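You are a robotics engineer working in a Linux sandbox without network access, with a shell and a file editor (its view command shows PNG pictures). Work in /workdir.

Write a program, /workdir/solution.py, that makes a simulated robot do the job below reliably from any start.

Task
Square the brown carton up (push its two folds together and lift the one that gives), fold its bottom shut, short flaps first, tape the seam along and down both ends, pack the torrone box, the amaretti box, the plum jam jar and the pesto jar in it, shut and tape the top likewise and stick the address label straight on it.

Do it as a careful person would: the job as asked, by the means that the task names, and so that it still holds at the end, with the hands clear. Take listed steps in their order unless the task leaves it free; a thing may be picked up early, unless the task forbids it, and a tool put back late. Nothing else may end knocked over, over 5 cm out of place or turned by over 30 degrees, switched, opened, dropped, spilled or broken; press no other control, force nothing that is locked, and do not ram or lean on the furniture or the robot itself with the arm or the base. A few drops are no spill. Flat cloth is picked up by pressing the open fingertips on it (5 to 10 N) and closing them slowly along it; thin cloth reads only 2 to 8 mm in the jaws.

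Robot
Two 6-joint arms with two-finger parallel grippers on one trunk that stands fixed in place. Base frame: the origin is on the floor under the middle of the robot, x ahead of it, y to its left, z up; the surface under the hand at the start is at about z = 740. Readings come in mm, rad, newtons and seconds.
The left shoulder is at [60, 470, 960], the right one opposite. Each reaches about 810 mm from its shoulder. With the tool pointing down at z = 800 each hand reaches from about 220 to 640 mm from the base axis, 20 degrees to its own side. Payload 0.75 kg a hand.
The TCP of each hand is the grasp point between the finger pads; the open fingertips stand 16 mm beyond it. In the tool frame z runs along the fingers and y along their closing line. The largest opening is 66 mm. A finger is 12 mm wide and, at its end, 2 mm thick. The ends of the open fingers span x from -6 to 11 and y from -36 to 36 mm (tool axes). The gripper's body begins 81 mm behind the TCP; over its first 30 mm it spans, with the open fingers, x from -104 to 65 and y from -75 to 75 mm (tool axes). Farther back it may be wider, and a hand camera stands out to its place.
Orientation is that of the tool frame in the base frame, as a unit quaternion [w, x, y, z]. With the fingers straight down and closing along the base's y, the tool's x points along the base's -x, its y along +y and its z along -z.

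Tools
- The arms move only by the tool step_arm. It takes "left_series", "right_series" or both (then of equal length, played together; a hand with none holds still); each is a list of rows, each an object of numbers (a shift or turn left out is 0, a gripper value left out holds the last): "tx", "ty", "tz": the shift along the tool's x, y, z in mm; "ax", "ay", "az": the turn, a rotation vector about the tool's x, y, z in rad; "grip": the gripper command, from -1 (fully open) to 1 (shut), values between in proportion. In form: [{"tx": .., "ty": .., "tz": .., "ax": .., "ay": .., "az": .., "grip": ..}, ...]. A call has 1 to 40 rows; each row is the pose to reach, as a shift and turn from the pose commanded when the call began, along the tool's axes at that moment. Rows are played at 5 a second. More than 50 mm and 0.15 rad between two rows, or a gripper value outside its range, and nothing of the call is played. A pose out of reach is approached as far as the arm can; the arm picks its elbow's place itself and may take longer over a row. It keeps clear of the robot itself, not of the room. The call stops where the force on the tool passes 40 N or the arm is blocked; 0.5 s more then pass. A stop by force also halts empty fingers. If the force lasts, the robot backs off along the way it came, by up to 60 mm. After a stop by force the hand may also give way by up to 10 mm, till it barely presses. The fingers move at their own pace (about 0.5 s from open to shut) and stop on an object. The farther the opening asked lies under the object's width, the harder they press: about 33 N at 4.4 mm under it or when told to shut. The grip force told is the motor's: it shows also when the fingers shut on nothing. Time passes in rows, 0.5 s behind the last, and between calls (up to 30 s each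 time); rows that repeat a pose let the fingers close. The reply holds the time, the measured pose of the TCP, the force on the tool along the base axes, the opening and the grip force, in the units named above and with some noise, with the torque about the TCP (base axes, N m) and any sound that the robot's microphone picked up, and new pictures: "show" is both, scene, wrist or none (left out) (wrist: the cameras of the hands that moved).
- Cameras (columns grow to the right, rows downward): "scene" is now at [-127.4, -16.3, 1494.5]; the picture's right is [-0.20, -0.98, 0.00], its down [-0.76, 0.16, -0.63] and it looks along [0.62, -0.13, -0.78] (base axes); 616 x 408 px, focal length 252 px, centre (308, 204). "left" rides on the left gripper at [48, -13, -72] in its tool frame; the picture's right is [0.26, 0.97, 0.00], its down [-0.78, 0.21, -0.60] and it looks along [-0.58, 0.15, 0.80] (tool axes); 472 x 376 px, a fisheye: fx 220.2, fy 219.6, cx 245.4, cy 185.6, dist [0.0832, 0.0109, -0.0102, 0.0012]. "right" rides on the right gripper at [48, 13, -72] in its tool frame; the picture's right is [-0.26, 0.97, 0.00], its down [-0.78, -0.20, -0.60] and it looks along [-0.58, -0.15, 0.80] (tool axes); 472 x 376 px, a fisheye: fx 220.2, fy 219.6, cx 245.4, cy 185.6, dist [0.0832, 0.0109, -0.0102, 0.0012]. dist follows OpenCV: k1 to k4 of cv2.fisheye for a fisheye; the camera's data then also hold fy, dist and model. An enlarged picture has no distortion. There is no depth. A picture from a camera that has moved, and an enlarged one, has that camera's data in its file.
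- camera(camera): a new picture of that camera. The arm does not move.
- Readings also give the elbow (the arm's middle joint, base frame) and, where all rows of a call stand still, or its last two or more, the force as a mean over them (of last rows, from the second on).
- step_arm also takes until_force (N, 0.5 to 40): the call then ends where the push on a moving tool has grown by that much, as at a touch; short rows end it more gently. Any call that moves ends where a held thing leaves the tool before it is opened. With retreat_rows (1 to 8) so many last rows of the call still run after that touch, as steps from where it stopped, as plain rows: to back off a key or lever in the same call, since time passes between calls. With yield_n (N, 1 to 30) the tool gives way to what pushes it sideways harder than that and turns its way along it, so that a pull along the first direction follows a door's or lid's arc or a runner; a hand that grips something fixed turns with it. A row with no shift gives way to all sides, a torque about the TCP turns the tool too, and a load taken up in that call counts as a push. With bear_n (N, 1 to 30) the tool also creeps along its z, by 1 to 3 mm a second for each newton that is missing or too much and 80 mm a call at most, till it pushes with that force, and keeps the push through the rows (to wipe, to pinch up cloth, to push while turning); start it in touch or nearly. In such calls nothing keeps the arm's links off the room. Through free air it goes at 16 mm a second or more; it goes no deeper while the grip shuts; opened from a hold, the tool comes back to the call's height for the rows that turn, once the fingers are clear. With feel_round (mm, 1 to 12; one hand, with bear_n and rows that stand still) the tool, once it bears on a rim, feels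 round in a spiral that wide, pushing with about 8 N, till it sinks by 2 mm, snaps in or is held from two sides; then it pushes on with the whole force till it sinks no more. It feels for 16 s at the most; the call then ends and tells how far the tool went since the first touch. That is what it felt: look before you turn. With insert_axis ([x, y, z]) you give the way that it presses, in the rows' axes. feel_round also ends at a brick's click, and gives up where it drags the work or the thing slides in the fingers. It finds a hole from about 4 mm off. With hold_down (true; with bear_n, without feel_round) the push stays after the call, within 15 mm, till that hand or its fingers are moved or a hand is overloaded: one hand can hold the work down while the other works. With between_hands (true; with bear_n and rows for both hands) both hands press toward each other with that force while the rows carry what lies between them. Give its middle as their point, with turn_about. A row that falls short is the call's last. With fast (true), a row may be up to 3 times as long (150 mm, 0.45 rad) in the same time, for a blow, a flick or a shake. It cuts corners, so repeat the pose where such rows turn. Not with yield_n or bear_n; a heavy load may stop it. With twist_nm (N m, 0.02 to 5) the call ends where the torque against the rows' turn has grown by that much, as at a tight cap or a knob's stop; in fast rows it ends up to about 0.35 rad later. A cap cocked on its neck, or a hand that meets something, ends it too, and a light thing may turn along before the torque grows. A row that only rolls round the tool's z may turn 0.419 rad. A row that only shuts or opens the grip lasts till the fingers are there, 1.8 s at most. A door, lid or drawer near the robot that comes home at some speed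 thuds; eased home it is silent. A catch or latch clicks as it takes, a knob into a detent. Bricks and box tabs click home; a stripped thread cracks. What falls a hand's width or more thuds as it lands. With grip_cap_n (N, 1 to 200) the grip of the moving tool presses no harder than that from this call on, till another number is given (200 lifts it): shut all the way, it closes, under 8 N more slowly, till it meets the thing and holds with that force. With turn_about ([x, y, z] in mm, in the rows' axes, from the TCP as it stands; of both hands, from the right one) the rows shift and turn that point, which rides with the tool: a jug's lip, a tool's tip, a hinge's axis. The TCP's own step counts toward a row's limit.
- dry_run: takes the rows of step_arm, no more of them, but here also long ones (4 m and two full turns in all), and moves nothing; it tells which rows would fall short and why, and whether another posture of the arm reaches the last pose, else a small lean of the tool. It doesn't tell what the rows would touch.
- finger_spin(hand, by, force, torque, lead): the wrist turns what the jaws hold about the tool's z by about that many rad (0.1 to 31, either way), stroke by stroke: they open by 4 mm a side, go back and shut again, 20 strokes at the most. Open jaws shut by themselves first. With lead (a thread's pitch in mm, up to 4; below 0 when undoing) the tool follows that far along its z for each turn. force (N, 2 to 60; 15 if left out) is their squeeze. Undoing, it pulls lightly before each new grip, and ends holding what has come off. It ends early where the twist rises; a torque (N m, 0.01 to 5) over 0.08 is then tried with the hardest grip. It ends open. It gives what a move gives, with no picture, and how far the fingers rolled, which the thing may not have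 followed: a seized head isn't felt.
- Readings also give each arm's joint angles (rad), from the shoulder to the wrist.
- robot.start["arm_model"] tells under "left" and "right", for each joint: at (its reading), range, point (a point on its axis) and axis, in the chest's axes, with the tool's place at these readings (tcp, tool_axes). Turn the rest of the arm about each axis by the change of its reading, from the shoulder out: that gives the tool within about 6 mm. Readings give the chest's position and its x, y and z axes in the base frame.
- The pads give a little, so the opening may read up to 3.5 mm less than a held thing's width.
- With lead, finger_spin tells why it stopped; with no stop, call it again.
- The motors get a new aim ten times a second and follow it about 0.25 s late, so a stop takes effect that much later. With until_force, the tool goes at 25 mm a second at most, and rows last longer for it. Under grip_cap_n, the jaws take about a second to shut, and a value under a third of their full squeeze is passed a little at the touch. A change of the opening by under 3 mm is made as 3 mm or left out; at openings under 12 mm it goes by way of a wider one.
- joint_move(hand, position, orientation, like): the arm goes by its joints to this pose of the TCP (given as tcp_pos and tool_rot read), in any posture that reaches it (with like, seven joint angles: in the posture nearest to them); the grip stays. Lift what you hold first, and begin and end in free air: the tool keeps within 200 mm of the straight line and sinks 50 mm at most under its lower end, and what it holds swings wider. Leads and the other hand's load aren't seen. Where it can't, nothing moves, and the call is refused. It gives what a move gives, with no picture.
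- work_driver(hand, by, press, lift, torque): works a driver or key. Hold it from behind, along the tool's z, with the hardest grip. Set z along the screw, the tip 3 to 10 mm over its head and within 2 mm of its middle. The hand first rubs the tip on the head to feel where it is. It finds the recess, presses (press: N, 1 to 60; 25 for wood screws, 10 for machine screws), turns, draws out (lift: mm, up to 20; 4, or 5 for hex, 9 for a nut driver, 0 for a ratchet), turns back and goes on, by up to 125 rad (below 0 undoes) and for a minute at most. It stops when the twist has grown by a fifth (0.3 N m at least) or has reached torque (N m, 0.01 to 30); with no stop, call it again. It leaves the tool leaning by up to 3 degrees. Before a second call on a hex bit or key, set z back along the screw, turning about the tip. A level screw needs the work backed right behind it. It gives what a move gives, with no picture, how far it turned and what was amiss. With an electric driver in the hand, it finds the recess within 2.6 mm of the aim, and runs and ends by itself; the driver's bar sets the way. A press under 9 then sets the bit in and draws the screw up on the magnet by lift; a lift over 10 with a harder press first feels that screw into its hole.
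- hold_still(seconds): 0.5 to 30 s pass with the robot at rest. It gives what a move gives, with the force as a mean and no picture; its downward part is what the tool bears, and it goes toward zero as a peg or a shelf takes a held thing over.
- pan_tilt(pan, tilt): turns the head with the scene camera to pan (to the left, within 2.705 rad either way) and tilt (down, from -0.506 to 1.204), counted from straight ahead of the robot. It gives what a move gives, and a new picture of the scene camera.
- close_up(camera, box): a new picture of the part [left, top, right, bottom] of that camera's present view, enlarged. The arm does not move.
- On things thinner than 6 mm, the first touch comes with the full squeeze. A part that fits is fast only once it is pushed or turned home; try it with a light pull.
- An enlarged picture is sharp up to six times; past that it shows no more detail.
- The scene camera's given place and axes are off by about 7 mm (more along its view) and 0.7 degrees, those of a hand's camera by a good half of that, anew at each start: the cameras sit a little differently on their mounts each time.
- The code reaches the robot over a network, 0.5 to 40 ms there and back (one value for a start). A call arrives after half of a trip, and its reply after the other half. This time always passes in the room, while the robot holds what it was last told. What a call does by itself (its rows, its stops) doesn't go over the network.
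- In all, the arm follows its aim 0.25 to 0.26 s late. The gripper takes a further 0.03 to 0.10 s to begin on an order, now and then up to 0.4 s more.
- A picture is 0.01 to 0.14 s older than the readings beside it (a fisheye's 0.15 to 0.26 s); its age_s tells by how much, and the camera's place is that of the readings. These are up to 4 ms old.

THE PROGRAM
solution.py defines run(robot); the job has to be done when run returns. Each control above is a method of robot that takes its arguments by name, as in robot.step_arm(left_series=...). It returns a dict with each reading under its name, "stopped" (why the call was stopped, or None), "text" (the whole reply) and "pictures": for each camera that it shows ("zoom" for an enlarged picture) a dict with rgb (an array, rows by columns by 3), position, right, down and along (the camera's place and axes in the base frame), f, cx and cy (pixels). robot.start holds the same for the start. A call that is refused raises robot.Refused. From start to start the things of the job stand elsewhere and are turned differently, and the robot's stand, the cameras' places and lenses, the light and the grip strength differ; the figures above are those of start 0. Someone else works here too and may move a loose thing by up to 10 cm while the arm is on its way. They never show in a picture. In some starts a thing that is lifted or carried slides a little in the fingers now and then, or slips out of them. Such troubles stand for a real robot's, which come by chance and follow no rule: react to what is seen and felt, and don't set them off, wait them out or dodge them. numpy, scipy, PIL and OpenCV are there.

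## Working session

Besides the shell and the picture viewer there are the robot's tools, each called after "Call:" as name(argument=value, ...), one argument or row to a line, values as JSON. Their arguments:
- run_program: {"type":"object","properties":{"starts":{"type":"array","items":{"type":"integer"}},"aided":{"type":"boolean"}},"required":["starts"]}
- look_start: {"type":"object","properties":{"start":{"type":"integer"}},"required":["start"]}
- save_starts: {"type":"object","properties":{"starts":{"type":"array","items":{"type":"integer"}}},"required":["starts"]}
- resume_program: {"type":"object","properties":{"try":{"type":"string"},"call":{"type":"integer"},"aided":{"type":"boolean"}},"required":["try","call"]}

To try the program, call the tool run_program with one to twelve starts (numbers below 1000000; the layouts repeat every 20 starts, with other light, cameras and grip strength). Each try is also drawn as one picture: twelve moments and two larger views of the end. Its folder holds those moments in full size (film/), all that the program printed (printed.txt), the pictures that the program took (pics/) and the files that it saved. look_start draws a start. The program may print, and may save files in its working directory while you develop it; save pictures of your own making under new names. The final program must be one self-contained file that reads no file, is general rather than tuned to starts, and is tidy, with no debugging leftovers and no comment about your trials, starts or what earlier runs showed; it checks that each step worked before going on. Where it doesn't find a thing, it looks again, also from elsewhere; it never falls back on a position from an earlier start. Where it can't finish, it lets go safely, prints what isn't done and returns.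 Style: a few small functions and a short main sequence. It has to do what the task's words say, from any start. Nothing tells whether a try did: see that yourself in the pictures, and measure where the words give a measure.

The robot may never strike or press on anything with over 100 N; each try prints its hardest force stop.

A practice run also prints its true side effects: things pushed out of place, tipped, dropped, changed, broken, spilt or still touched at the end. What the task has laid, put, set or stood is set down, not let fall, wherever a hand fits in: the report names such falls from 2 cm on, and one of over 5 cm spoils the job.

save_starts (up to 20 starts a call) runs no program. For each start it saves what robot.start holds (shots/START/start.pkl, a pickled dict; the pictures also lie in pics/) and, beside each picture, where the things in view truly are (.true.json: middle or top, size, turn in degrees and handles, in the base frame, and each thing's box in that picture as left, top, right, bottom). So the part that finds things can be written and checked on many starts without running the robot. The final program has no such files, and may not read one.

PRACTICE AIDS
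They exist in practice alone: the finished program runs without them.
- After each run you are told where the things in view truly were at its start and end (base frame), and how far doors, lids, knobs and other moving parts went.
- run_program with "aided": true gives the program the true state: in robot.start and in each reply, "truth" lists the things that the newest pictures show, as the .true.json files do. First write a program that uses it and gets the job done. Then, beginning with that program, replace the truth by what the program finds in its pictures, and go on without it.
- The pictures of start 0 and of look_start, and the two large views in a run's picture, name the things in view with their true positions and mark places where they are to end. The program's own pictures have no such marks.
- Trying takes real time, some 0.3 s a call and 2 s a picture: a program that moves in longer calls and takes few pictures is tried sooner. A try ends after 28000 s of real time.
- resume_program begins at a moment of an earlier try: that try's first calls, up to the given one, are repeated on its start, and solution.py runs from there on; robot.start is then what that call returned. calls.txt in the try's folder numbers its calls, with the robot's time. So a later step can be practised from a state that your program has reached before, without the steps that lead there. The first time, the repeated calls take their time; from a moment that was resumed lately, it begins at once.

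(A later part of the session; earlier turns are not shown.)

```bash
cd /workdir; cat src/p4.py src/p5.py
```

```text
# -------------------------------------------------------------------------------------------------------- things

LENGTH, WIDTH, CARD, FLAP = 230.0, 160.0, 3.5, 81.5
LONG_WALL, SHORT_WALL = 55.6, 52.0
NEAR, RIGHT, FAR, LEFT = range(4)
HUB, HANDLE = at(-104.5, 59.5), at(-182, 33.5, -6)
LABEL_HEIGHT = 75.0


class Thing:
    """Something on the table. Its state x begins with its place and its yaw.

    solid gives the room that it takes up, visible the parts to look for, screens those that may hide them.
    """
    spread = vec(30, 30, 15)
    enough = 0.4
    x = None

    def first_guess(self):
        return np.zeros(3)

    @property
    def pose(self):
        return spot(*self.x[:3])

    def put(self, pose):
        self.x = np.r_[pose[:2, 3], yaw_of(pose), self.x[3:]]

    def visible(self, x):
        return self.solid(x)

    def screens(self, x):
        return []

    def likely(self, picture, places):
        return np.full(len(places), True)


class Box(Thing):
    style = Style(off_table, is_table)
    turns = span(-90, 80, 10)
    region = (205, 700), (-220, 560)
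    squeeze, opening, mass = 10, 66, 0.1
    grasp_height, grasp_turns = 19, (0, 180)

    def __init__(self, name, colour, size):
        self.name, self.colour, self.size = name, colour, vec(*size)

    def solid(self, x):
        length, width, height = self.size
        return [block(spot(*x[:3]), (-length / 2, length / 2), (-width / 2, width / 2), (0, height))]

    @property
    def thickness(self):
        return self.size[1]

    def grasps(self, for_work):
        return [at(z=self.grasp_height) @ rz(turn) @ ry(lean) @ DOWN
                for lean in ([0] if for_work else [0, 25, -25]) for turn in self.grasp_turns]

    def top_colours(self, picture, places):
        points = np.c_[places, np.full(len(places), TABLE + self.size[2])]
        return picture.colours(points[:, None] + grid((-12, 0, 12), (-12, 0, 12), [0]))

    def likely(self, picture, places):
        return self.colour(self.top_colours(picture, places)).mean(1) > 0.3


class Jar(Box):
    turns = [0]
    squeeze, mass = 15, 0.15
    grasp_height, grasp_turns = 41, span(0, 330, 30)

    def solid(self, x):
        return [disc(spot(*x[:3]), 27, (0, 60))]

    def visible(self, x):
        return [disc(spot(*x[:3]), 23.5, (4, 60))]


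class Label(Thing):
    """The label on its feeder; its x axis runs along it, away from the end that stands over the feeder's edge."""
    name, style = 'label', Style(is_white)
    turns = span(-50, 50, 10)
    region = (400, 720), (-100, 350)

    def solid(self, x):
        return [block(spot(*x[:3]), (-33, 87), (-62, 62), (0, LABEL_HEIGHT))] + self.visible(x)

    def visible(self, x):
        return [block(spot(*x[:3]), (-57, 57), (-38, 38), (LABEL_HEIGHT, LABEL_HEIGHT + 0.2))]


class Leaflet(Thing):
    """The sheet that leans at the back of the table; its place is the middle of its foot."""
    name, style = 'leaflet', Style(is_lid, is_table, 10)
    turns = span(-15, 15, 5)
    region = (480, 840), (-480, 120)
    enough = 0.15

    def solid(self, x):
        return [block(spot(*x[:3]) @ ry(27), (0, 100), (-210, 210), (0, 297))]

    def visible(self, x):
        return [block(spot(*x[:3]) @ ry(27), (0, 2), (-210, 210), (0, 120))]


class Gun(Thing):
    """Its place is that of its hub. Its own frame lies in the roller, x from the handle to the roller, z to the hub."""
    name, style = 'tape gun', Style(is_red, None, 5, 20)
    turns = span(-50, 70, 6)
    region = (320, 700), (-820, -200)
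    squeeze, opening, thickness, mass = 200, 45, 22, 0.3

    def frame(self, x):
        return spot(*x[:3]) @ at(z=29) @ inv(HUB)

    def grasps(self, for_work):
        return [at(z=29) @ inv(HUB) @ HANDLE @ turn for turn in ([rx(180)] if for_work else [DOWN, rx(180)])]

    def solid(self, x):
        return self.dull_parts(self.frame(x)) + self.red_parts(self.frame(x))

    def visible(self, x):
        return self.red_parts(self.frame(x))

    def screens(self, x):
        return self.dull_parts(self.frame(x))

    @staticmethod
    def red_parts(frame):
        return [disc(frame @ HUB, 37, (24, 24.5)), block(frame, (-295, -166), (23, 44), (-18, 18))]

    @staticmethod
    def dull_parts(frame):
        return [disc(frame @ HUB, 54.5, (-25, 23.5)), disc(frame, 12, (-25, 25)),
                block(frame, (-170, 0), (-5, 45), (-29, -25))]


class Carton(Thing):
    """x goes on with the angle of its walls and those of its four upper flaps, counted inward from straight up.

    Lying, its place is the middle of the wall underneath; standing, it is its own middle, with y along the seam.
    """
    name, style = 'carton', Style(is_card, is_table, 8, 4)
    spread = vec(30, 30, 15, 1e-3, 1e-3, 1e-3, 1e-3, 1e-3)
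    turns = span(-48, 48, 6)
    region = (260, 560), (-380, 80)
    enough = 0.45
    stance = 'lying'

    def first_guess(self):
        return vec(0, 0, 0, 2, 0, 0, 0, 0)

    def middle(self, x):
        if self.stance == 'lying':
            return spot(*x[:3]) @ at(z=CARD) @ rx(-x[3]) @ at(y=-WIDTH / 2) @ rx(x[3]) @ ry(-90)
        return spot(*x[:3]) @ at(z=LONG_WALL + (FLAP if self.stance == 'inverted' else CARD / 2))

    def walls(self, x):
        """For each wall its half length and height, and its frame: x along it, y inward, z up."""
        side = apply(rz(x[3]), (0, -WIDTH / 2, 0))
        corners = [vec(0, end * LENGTH / 2, 0) + way * side for end, way in ((1, -1), (-1, -1), (-1, 1), (1, 1))]
        return [(norm(b - a) / 2, height, self.middle(x) @ at(*(a + b) / 2) @ rz(np.degrees(
            np.arctan2(*(b - a)[1::-1]))) @ at(y=-CARD / 2))
            for (a, b), height in zip(pairwise(corners + corners[:1]), [LONG_WALL, SHORT_WALL] * 2)]

    def solid(self, x):
        parts, card = [], (-CARD / 2, CARD / 2)
        for (length, height, frame), angle in zip(self.walls(x), x[4:]):
            below = 90 if self.stance == 'upright' else 0
            parts += [block(frame, (-length - 1.5, length + 1.5), card, (-height, height))]
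            parts += [block(hinge, (1.5 - length, length - 1.5), card, (0, FLAP)) for hinge in (
                frame @ at(z=height) @ rx(-angle), frame @ ry(180) @ at(z=height) @ rx(-below))]
        return parts


# ------------------------------------------------------------------------------------------------------ the robot

REST = vec(0, -0.1, 1.75, 0, 1.45, 0)
HEAD = -0.1, 0.9


class Rig:
    """The robot with what it knows: moves its arms and finds things."""

    def __init__(self, robot):
        self.robot = robot
        self.arms = self.left, self.right = Arm('left', robot.start), Arm('right', robot.start)
        self.head_errors, self.head_view, self.balance = np.zeros(6), None, {}
        self.carton, self.gun, self.label, self.leaflet = Carton(), Gun(), Label(), Leaflet()
        self.goods = [Box('torrone box', is_blue, (130, 45, 30)), Box('amaretti box', is_orange, (110, 55, 36)),
                      Jar('plum jam jar', is_lid, (54, 54, 60)), Jar('pesto jar', is_lid, (54, 54, 60))]

    def call(self, control, **arguments):
        reply = getattr(self.robot, control)(**arguments)
        for arm in self.arms:
            arm.read(reply)
        return reply

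    def wait(self, seconds):
        self.call('hold_still', seconds=seconds)

    def grip(self, arms, width, force=200):
        rows = [{'grip': 1 - width / 33}]
        self.call('step_arm', grip_cap_n=force, **{arm.name + '_series': rows for arm in arms})

    def play(self, paths, speed=180, turn=35, touch=False):
        """Moves the hands together in straight lines through their poses; with touch they may end up pressing."""
        steps = subdivide([[arm.pose if arm.aim is None else arm.aim, *path] for arm, path in paths.items()],
                          speed / 5, turn / 5)
        plans = [arm.plan(poses) for arm, poses in zip(paths, steps)]
        tcps = [plan.tcps[:1] + rows for plan, rows in zip(plans, subdivide([plan.tcps for plan in plans], 48, 8))]
        for first in range(0, len(tcps[0]) - 1, 40):
            stopped = self.call('step_arm', **{arm.name + '_series': rows_from(poses[first], poses[first + 1:first + 41])
                                               for arm, poses in zip(paths, tcps)})['stopped']
            if stopped:
                break
        for arm, plan in zip(paths, plans):
            arm.aim, arm.command, arm.heading = plan[1:]
            if stopped:
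                arm.command = arm.q + arm.lead(arm.q, 0)
            if stopped or not touch:
                arm.note_free()
        check(not stopped, f'a move was stopped ({stopped})')

    def reach(self, paths, **pace):
        """As play, but goes on till the hands have really arrived."""
        self.play(paths, **pace)
        for _ in range(2):
            paths = {arm: path[-1:] for arm, path in paths.items() if distance(arm.pose, path[-1]) > 1.2}
            if paths:
                self.play(paths, **pace)

    def things(self):
        return [thing for thing in (self.carton, self.gun, self.label, self.leaflet, *self.goods)
                if thing.x is not None and thing not in (self.left.held, self.right.held)]

    def solids(self, *spared):
        return [part for thing in self.things() if thing not in spared for part in thing.solid(thing.x)]

    def obstacles(self, *spared):
        return [TABLE_TOP, TRUNK, *self.solids(*spared)]

    def other(self, arm):
        return self.right if arm is self.left else self.left

    def clearance(self, arm, track, parts):
        bodies = [arm.body(q) for q in track]
        points, thickness = (np.concatenate(values) for values in zip(*bodies))
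        return (gaps(points, parts) - thickness).min()

    def room(self, paths, *spared):
        """How near the arms come to things along these paths; -inf where they cannot follow them."""
        least, parts = np.inf, [TRUNK, *self.solids(*spared)]
        for arm, path in paths.items():
            track = arm.track(path)
            if track is None:
                return -np.inf
            least = min(least, self.clearance(arm, track, parts), self.clearance(arm, track, [TABLE_TOP]) + 20)
        return least

    def both(self, path_of):
        return {arm: path_of(arm.side) for arm in self.arms}

    def route(self, arm, goal):
        """A way through free air for the joints: straight, else with the arm raised, else past its rest."""
        parts, start = self.obstacles() + self.other(arm).parts(), arm.q
        needed = min(25, self.clearance(arm, [start, goal], parts) - 3)
        lifts = [vec(0, lift, 0, 0, 0, 0) for lift in (0.15, 0.3, 0.5)]
        rests = [np.r_[REST[:3], q[3:]] for q in (start, goal)]
        vias = [[], *([start - lift] for lift in lifts), *([goal - lift] for lift in lifts),
                *([start - lift, goal - lift] for lift in lifts), rests,
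                *([start - lift, *rests, goal - lift] for lift in lifts)]
        for via in vias:
            track = np.concatenate([np.linspace(a, b, 2 + int(norm(b - a) / 0.08))
                                    for a, b in pairwise([start, *via, goal])])
            if arm.slack(track[1:]).min() > 0 and self.clearance(arm, track, parts) >= needed:
                return [*via, goal]
        raise Trouble(f'the {arm.name} arm has no free way')

    def swing(self, arm, goal, limit=1.3):
        """Turns the joints evenly to the goal, in pieces so short that the robot takes no way of its own."""
        count = int(np.ceil(np.abs((goal - arm.q) * (1, 1, 1, 1, 1, 0.5)).max() / limit - 0.02))
        for q in np.linspace(arm.q, goal, count + 1)[1:]:
            command = q + arm.lead(q, np.sign(q - arm.q))
            tcp = arm.tcp(command)
            try:
                stopped = self.call('joint_move', hand=arm.name, position=tcp[:3, 3].tolist(),
                                    orientation=np.roll(Rotation.from_matrix(tcp[:3, :3]).as_quat(), 1).tolist(),
                                    like=np.insert(command, 2, 0).tolist())['stopped']
            except self.robot.Refused as refusal:
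                check(limit > 0.4, f'the robot refused a move ({refusal})')
                return self.swing(arm, goal, limit / 2)
            arm.command = command
            arm.note_free()
            check(not stopped, f'a move was stopped ({stopped})')

    def travel_to(self, arm, goal):
        for q in self.route(arm, goal):
            self.swing(arm, q)

    def travel(self, paths):
        """Takes each hand to its first pose, in a posture from which it can follow the others."""
        for arm, path in paths.items():
            track = arm.track(path)
            check(track is not None, f'the {arm.name} arm cannot reach its work')
            self.travel_to(arm, track[0])

    def rest(self, *arms):
        for arm in arms or self.arms:
            self.travel_to(arm, REST)

    def picture(self, camera, data, fix):
        """The first picture of each camera sets its white balance, by the table."""
        if camera not in self.balance:
            colours = Picture(data, fix).from_above(span(280, 600, 8), span(-600, 350, 8))
            table = np.median(colours[(warmth(colours) < -0.12) & (colours[..., 2] > 70)], 0)
            self.balance[camera] = TABLE_COLOUR / table * table.mean() / TABLE_COLOUR.mean()
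        return Picture(data, fix, self.balance[camera])

    def head_fix(self, errors):
        told = self.head_view.told
        return told @ at(*errors[:3]) @ turned(*errors[3:]) @ inv(told)

    def turn_head(self, pan, tilt):
        self.head_view = self.picture('scene', self.call('pan_tilt', pan=pan, tilt=tilt)['pictures']['scene'], at())

    def overview(self):
        return self.picture('scene', self.robot.camera(camera='scene')['pictures']['scene'],
                            self.head_fix(self.head_errors))

    def zoom(self, points, margin):
        """An enlarged picture from the head that takes in these points with a margin round them."""
        view = Picture(self.head_view.data, self.head_fix(self.head_errors))
        pixels, frame = view.pixels(points), vec(*view.data['rgb'].shape[1::-1])
        margin = margin * view.data['f'] / norm(points.mean(0) - view.eye)
        half = frame * np.clip(((np.ptp(pixels, axis=0) / 2 + margin) / frame).max(), 1 / 12, 0.5)
        middle = np.clip((pixels.min(0) + pixels.max(0)) / 2, half, frame - half)
        box = np.r_[middle - half, middle + half].round().astype(int).tolist()
        return self.picture('scene', self.robot.close_up(camera='scene', box=box)['pictures']['zoom'],
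                            self.head_fix(self.head_errors))

    def hand_view(self, arm):
        data = self.robot.camera(camera=arm.name)['pictures'][arm.name]
        return self.picture(arm.name, data, arm.camera_fix(arm.q, arm.errors))

    def measure(self, thing, x, picture):
        """Fits the thing from x on in a picture, and takes the result over if the picture bears it out."""
        hidden_by = [TRUNK, *self.left.parts(), *self.right.parts(), *thing.screens(x)]
        try:
            x, share = fit(thing.visible, x, thing.spread, [picture], thing.style, hidden_by)
        except Trouble:
            return False
        if share >= thing.enough:
            thing.x = x
        return share >= thing.enough

    def search(self, thing, picture, x, region, turns):
        """The likeliest state of the thing in a region, leaving out where other things are."""
        places = grid(*(span(*ends, thing.style.step * 1.25) for ends in region))
        places = places[gaps(np.c_[places, np.full(len(places), TABLE + 10)], self.solids(thing)) > 15]
        places = places[thing.likely(picture, places)] if len(places) else places
        return sweep(picture, thing.visible, x, places, turns, thing.style) if len(places) else x

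    def look_near(self, thing, x, arm=None):
        """Looks for the thing close to x, from the head or from a hand."""
        picture = self.hand_view(arm) if arm else self.zoom(corners(thing.visible(x)), 50)
        turns = [0] if len(thing.turns) == 1 else x[2] + span(-12, 12, 4)
        return self.measure(thing, self.search(thing, picture, x, x[:2, None] + (-30, 30), turns), picture)

    def look_round(self, thing):
        """Looks for the thing round where it last was, then wherever it may be."""
        picture, x = self.overview(), thing.first_guess() if thing.x is None else thing.x
        near = [] if thing.x is None else [(x[:2, None] + (-140, 140), x[2] + vec(*thing.turns))]
        return any(self.look_near(thing, self.search(thing, picture, x, region, turns))
                   for region, turns in [*near, (thing.region, thing.turns)])

    def find(self, thing):
        """Finds the thing; if need be with the head turned elsewhere. Returns how far it is from where it was."""
        before = thing.x
        found = before is not None and self.look_near(thing, before) or self.look_round(thing)
        if not found:
            self.turn_head(np.arctan2(np.mean(thing.region[1]), 550), 1.0)
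            found = self.look_round(thing)
            self.turn_head(*HEAD)
        check(found, f'the {thing.name} is not to be seen')
        return np.inf if before is None else norm(thing.x[:2] - before[:2]) + abs(thing.x[2] - before[2])
```

```bash
cd /workdir; cat src/p6.py src/p7.py
```

```text
# ----------------------------------------------------------------------------------------------------- the survey

ARM_ERRORS = vec(1.2, 0.6, 0.6, 4, 2.5, 1.5, 5, 5, 4, 0.5, 0.5, 3, 3, 6, 0.3, 0.3, 0.3)
HEAD_ERRORS = vec(4, 4, 14, 0.5, 0.5, 0.5)


def viewpoints(rig, arm, target, count):
    """Postures, as unlike as possible, in which the hand's camera looks at the target."""
    options = []
    low, high = (-70, -70, -180, 0, -180, 270), (70, 70, 180, 55, 180, 470)
    for x, y, side, slant, roll, back in np.random.default_rng(0).uniform(low, high, (900, 6)):
        pose = at(*target + (x, y, 0)) @ rz(side) @ ry(slant) @ DOWN @ rz(roll) @ at(z=-back) @ ry(17) @ at(-45, 0, 88)
        if len(options) < 5 * count and pose[2, 3] > 900 and pose[0, 3] > 230:
            options += [q for q in arm.postures(pose) if q[4] > 0.3 and abs(q[3]) < 1.8 and arm.slack(q) > 0.3
                        and rig.clearance(arm, [q], rig.obstacles()) > 50]
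    chosen = [arm.q]
    for _ in range(count):
        chosen.append(max(options, key=lambda q: norm((q - chosen) * (3, 2, 2, 1.5, 1.5, 0.7), axis=1).min()))
    return sorted(chosen[1:], key=lambda q: q[5])


def gather_views(rig):
    """Pictures of the flat carton: both halves from the head, and many from each hand, with its arm and joints."""
    points = corners(rig.carton.solid(rig.carton.x))
    along = apply(inv(rig.carton.pose), points)[:, 1]
    views = [(None, None, rig.zoom(points[half], 40)) for half in (along > -125, along < -35)]
    for arm in rig.arms:
        for q in viewpoints(rig, arm, points.mean(0), 12):
            rig.travel_to(arm, q)
            rig.wait(0.5)
            views.append((arm, arm.q, rig.hand_view(arm)))
        rig.rest(arm)
    return views


def calibrate(rig, views):
    """Fits the errors of both arms and of all cameras, so that the views agree on where the carton lies."""
    carton = rig.carton

    def unpack(x):
        errors = {None: x[3:9], rig.left: x[9:26], rig.right: x[26:]}
        fixes = [arm.camera_fix(q, errors[arm]) if arm else rig.head_fix(errors[None]) for arm, q, _ in views]
        return carton.solid(np.r_[x[:3], carton.x[3:]]), [fix @ view[2].told for fix, view in zip(fixes, views)]

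    def misses(x):
        parts, poses = unpack(x)
        return 2 * np.concatenate([plane_misses(pose, parts, *planes) for pose, planes in zip(poses, found)])

    x = prior = np.r_[carton.x[:3], np.zeros(40)]
    for reach in (32, 20, 10, 5, 3):
        parts, poses = unpack(x)
        for (_, _, picture), pose in zip(views, poses):
            picture.pose = pose
        found = [edge_planes(view[2], parts, reach, carton.style._replace(inner_reach=0)) for view in views]
        x = robust_solve(misses, x, prior, np.r_[30, 30, 5, HEAD_ERRORS, ARM_ERRORS, ARM_ERRORS], reach / 2)
    carton.x[:3], rig.head_errors, rig.left.errors, rig.right.errors = np.split(x, (3, 9, 26))
    agreeing = [np.sum(np.abs(plane_misses(pose, parts, *planes)) < 2) > 40 for pose, planes in zip(poses, found)]
    check(np.mean(agreeing) > 0.9, 'the views of the flat carton do not agree')


def table_edges(rig):
    """x of the table's near edge, as far as the trunk lets it be seen, and y of its right and left edges."""
    picture, xs, ys = rig.overview(), span(180, 330, 3), span(-1100, 700, 4)
    near = xs[np.argmax(is_table(picture.from_above(xs, span(-650, 340, 6))).mean(1) > 0.3)]
    seen = ys[is_table(picture.from_above(span(290, 620, 6), ys)).mean(0) > 0.3]
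    return near if near > 238 else 195, seen[0], seen[-1]


def tell_jars_apart(rig):
    """The plum jam has a golden lid, the pesto a silver one."""
    picture, (plum, pesto) = rig.overview(), rig.goods[2:]
    warmer, colder = sorted((plum.x, pesto.x), key=lambda x: -np.median(warmth(plum.top_colours(picture, x[None, :2]))))
    plum.x, pesto.x = warmer, colder


def choose_places(rig):
    """Where to open, pack and tape the carton: on the table, near the robot and within reach of both arms."""
    x = np.clip(rig.edges[0] + 95, 325, 355)
    rig.opening_place = spot(x + 5, min(-170, rig.label.x[1] - 280))
    rig.packing_place = spot(x, 30 - 0.6 * (360 - x))
    rig.taping_place = spot(np.clip(rig.edges[0] + 120, 335, 380), -198, 27)


def survey(rig):
    rig.rest()
    rig.turn_head(*HEAD)
    rig.find(rig.carton)
    rig.find(rig.leaflet)
    calibrate(rig, gather_views(rig))
    check(rig.find(rig.carton) < 5, 'the carton was moved while it was measured')
    for thing in (rig.leaflet, rig.gun, rig.label, *rig.goods):
        rig.find(thing)
    tell_jars_apart(rig)
    rig.edges, rig.gun_home = table_edges(rig), rig.gun.pose
    choose_places(rig)


# ---------------------------------------------------------------------------------------------- making up the carton

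def haul(rig, hand_at, goal, lift=0.0):
    """Takes the carton to the goal with hands that press on it, and makes up for their lag."""
    way = [at(z=lift) @ blend(rig.carton.pose, goal, share) for share in span(0, 1, 0.25)]
    rig.play(rig.both(lambda side: [hand_at(place, side) for place in way]), speed=70, turn=20, touch=True)
    lag = at(*np.mean([(arm.aim - arm.pose)[:2, 3] for arm in rig.arms], 0))
    rig.play({arm: [lag @ arm.aim, at(z=-lift) @ arm.aim] for arm in rig.arms}, speed=50, touch=True)
    rig.carton.put(goal)


def near_enough(pose, goal, shift=12, turn=4):
    return distance(pose, goal) < shift and abs(wrapped(yaw_of(pose) - yaw_of(goal))) < turn


def at_fold(pose, side, y, z):
    """A hand with the edges of its fingertips at this point of the lying carton, leaning away from it."""
    return pose @ at(-5, y, z) @ rx(-30 if side > 0 else 35) @ SIDEWAYS @ at(-5 * side)


def on_flat(place, side, z=0.0):
    """A hand that presses on the flat carton near one of its folds."""
    return at(*apply(place, (0, 165 * side - 80, z + 7.5 - side))) @ rz(15) @ rx(-35 * side) @ rz(-90 * side) @ DOWN


def slide_flat(rig):
    """Slides the flat carton to where there is room to open it."""
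    carton, goal = rig.carton, rig.opening_place
    rig.grip(rig.arms, 0)
    for _ in range(4):
        rig.find(carton)
        if near_enough(carton.pose, goal):
            return
        rig.travel(rig.both(lambda side: [on_flat(carton.pose, side, 60), on_flat(carton.pose, side), on_flat(goal, side)]))
        if rig.find(carton) < 15:
            rig.reach(rig.both(lambda side: [on_flat(carton.pose, side, 16)]))
            rig.play(rig.both(lambda side: [on_flat(carton.pose, side)]), speed=30, touch=True)
            haul(rig, on_flat, goal)
            rig.play({arm: [at(z=5) @ arm.pose, at(y=70 * arm.side, z=60) @ arm.pose] for arm in rig.arms})
    raise Trouble('the flat carton does not slide into place')


def square_up(rig):
    """Pushes the two folds together, lifts the right one and bends the walls over till they stay upright."""
    carton, left, right = rig.carton, rig.left, rig.right

    def arc(angle, radius):
        return at_fold(pose, -1, -111 - radius * np.cos(np.radians(angle)), 3.5 + radius * np.sin(np.radians(angle)))

    def beside(z):
        return rig.both(lambda side: [at_fold(pose, side, 124 if side > 0 else -285, z)])

    pose = carton.pose
    rig.grip(rig.arms, 56)
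    rig.travel({left: beside(70)[left] + beside(5)[left], right: beside(70)[right] + [arc(0, 160), arc(140, 154)]})
    check(rig.find(carton) < 15, 'the carton was moved')
    pose = carton.pose
    rig.reach(beside(25))
    rig.play(beside(1), speed=30, touch=True)
    pose = at(z=right.pose[2, 3] - beside(5.5)[right][0][2, 3]) @ pose
    rig.play({right: [at_fold(pose, -1, -285, 14)]})
    rig.reach({right: [at_fold(pose, -1, -283, 9.5)]}, speed=20)
    rig.play({left: [at_fold(carton.pose, 1, 110, 4)], right: [at_fold(pose, -1, -265, 9.5)]}, speed=20, touch=True)
    rig.play({right: [at_fold(pose, -1, y, z) for y, z in ((-260, 20), (-255, 35), (-245, 55), (-235, 75))]},
             speed=25, touch=True)
    check(-266 < apply(inv(pose) @ right.pose, (-5, 0, 0))[1] < -244, 'the right fold does not give')
    rig.play({left: [at_fold(carton.pose, 1, 117, 5)], right: [arc(35, 156)]}, speed=50, touch=True)
    rig.play({right: [arc(angle, 156) for angle in span(45, 90, 9)] + [arc(90, 152)]}, speed=50, touch=True)
    rig.play({left: [at_fold(pose, 1, 135, 20), at_fold(pose, 1, 300, 190)]})
    rig.play({right: [arc(angle, 153) for angle in span(100, 140, 10)]}, speed=50, touch=True)
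    rig.wait(3)
    rig.play({right: [arc(angle, 160) for angle in (130, 120, 110)] + [arc(100, 190)]}, speed=50)
    rig.play({right: [at(y=-170) @ right.pose]})
    carton.x[3] = 78
    rig.find(carton)
    check(carton.x[3] > 62, 'the walls fall back')


def clasp(axis, side, gap):
    """A level hand that presses on an end wall of the carton."""
    return axis @ axes((1, 0, 0), (0, 0, side), (0, -side, 0), (0, side * gap, 0))


def rolling(start, goal, angle, side):
    """The way of a hand that helps to lift the carton by its axis, roll it away from the robot and set it down."""
    up, over = (at(z=TABLE + 195 - axis[2, 3]) @ axis for axis in (start, goal))
    carry = [start, *(up @ ry(turn) for turn in span(0, angle, 45)), over @ ry(angle), goal @ ry(angle)]
    return ([at(z=70) @ clasp(start, side, 175), clasp(start, side, 145)], [clasp(axis, side, 107) for axis in carry],
            [clasp(carry[-1], side, 145), at(z=70) @ clasp(carry[-1], side, 175)])


def roll_over(rig, start_of, goal, angle, width):
    rig.grip(rig.arms, width)
    rig.travel(rig.both(lambda side: sum(rolling(start_of(), goal, angle, side), [])))
    check(rig.find(rig.carton) < 15, 'the carton was moved')
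    ways = rig.both(lambda side: rolling(start_of(), goal, angle, side))
    rig.reach({arm: way[0] for arm, way in ways.items()})
    rig.play({arm: way[1][:1] for arm, way in ways.items()}, speed=40, touch=True)
    check(distance(rig.left.pose, rig.right.pose) > 225, 'the hands do not hold the carton')
    rig.play({arm: way[1][1:] for arm, way in ways.items()}, speed=90, touch=True)
    rig.play({arm: way[2] for arm, way in ways.items()}, speed=90)


def stand_on_head(rig):
    """Stands the opened carton on its top flaps."""
    carton, place = rig.carton, rig.packing_place
    roll_over(rig, lambda: carton.pose @ at(y=-80 * np.cos(np.radians(carton.x[3])), z=110), place @ at(27, 0, 134), 90, 66)
    carton.stance, carton.x[3] = 'inverted', 89
    carton.put(place)
    rig.find(carton)


def turning_goal(rig):
    return rig.packing_place @ at(z=82)


def turn_upright(rig):
    carton = rig.carton
    shift_carton(rig, rig.packing_place)
    roll_over(rig, lambda: carton.pose @ at(z=110), turning_goal(rig), 180, 32)
    carton.stance, carton.x[3:] = 'upright', (90, 0, 0, 0, 0)
    carton.put(rig.packing_place)
    rig.find(carton)


def shift_carton(rig, goal):
    """Takes the standing carton between both hands to another place."""
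    carton, inverted = rig.carton, rig.carton.stance == 'inverted'

    def on_end(place, side, gap=108, z=0.0):
        return place @ at(0, side * gap, z + (147 if inverted else 67)) @ rx(-40 * side) @ rz(-90 * side) @ DOWN

    for _ in range(4):
        rig.find(carton)
        if near_enough(carton.pose, goal, 14, 5):
            return
        rig.grip(rig.arms, 66)
        rig.travel(rig.both(lambda side: [on_end(carton.pose, side, 175, 60), on_end(carton.pose, side), on_end(goal, side)]))
        if rig.find(carton) < 15:
            rig.reach(rig.both(lambda side: [on_end(carton.pose, side, 145)]))
            rig.play(rig.both(lambda side: [on_end(carton.pose, side)]), speed=40, touch=True)
            haul(rig, on_end, goal, 8 if inverted else 0)
            rig.play(rig.both(lambda side: [on_end(goal, side, 145), on_end(goal, side, 175, 60)]), speed=90)
    raise Trouble('the carton does not slide into place')


def at_flap(carton, wall, angle, radius, off, turn):
    """A hand turned so, its tip this far off the outside of a flap; beside the edge of one that stands outward."""
    _, height, frame = carton.walls(carton.x)[wall]
    edge = frame @ at(z=height) @ rx(-angle) @ at(z=FLAP) @ rx(min(angle, 0) if off > 0 else 0)
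    return at(*apply(edge, (0, -off, radius - FLAP))) @ rz(carton.x[2]) @ turn @ DOWN


def astride_short(carton, side, angle, off):
    """An open hand astride an end wall, with its inner finger on the short flap."""
    lean = np.interp(angle, (0, 90, 135, 160), (32, 25, 22, 12))
    return at_flap(carton, LEFT if side > 0 else RIGHT, angle, 46, off, rx(-side * lean)) @ at(y=side * 34)


def at_short(carton, side, angle, off):
    return at_flap(carton, LEFT if side > 0 else RIGHT, angle, 60, off, rx(-side * 12))


def at_long(carton, side, angle, off):
    """The left hand works the near flap and the right hand the far one, so that their pushes cancel."""
    if side > 0:
        return at_flap(carton, NEAR, angle, 62, off, ry(-19) @ rx(-np.interp(angle, (-20, 50), (12, 35))))
    return at_flap(carton, FAR, angle, 62, off, ry(4) @ rx(40))


def bend(rig, hand_at, walls, end, off, rest):
    """Bends two opposite flaps together to the angle end, and keeps them there till their creases have set."""
    carton, way = rig.carton, np.sign(off)

    def paths(side):
        begin = way * min(way * carton.x[4:][walls]) - way * 5
        first, last = hand_at(carton, side, begin, off + way * 14), hand_at(carton, side, rest - way * 25, off + way * 10)
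        return ([at(y=side * 70, z=65) @ first, at(y=side * 20, z=35) @ first, first],
                [hand_at(carton, side, angle, off) for angle in span(begin, end, 15)],
                [hand_at(carton, side, angle, off + way * 3) for angle in span(end, rest - way * 25, 15)[1:]]
                + [at(z=45) @ last, at(y=side * 130, z=80) @ last])

    rig.travel(rig.both(lambda side: sum(paths(side), [])))
    check(rig.find(carton) < 15, 'the carton was moved')
    ways = rig.both(paths)
    rig.reach({arm: way[0] for arm, way in ways.items()})
    rig.play({arm: way[1] for arm, way in ways.items()}, speed=60, touch=True)
    rig.wait(13)
    rig.play({arm: way[2] for arm, way in ways.items()}, speed=100)
    carton.x[4:][walls] = rest
    rig.find(carton)


def fold_short_flaps(rig):
    rig.grip(rig.arms, 66)
    bend(rig, astride_short, [LEFT, RIGHT], 166, 2.75, 94)
    check(min(rig.carton.x[4:][[LEFT, RIGHT]]) > 80, 'the short flaps spring back')


def fold_long_flaps(rig):
    rig.grip(rig.arms, 0)
    bend(rig, at_long, [NEAR, FAR], 102, 5, 52)
    check(min(rig.carton.x[4:][[NEAR, FAR]]) > 38, 'the long flaps spring back')


def spread_flaps(rig):
    """Bends the top flaps outward, so that a hand can reach into the carton."""
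    rig.grip(rig.arms, 0)
    bend(rig, at_long, [NEAR, FAR], -112, -5, -58)
    bend(rig, at_short, [LEFT, RIGHT], -112, -4, -58)
    check(max(rig.carton.x[4:]) < -40, 'the top flaps do not stay open')
```

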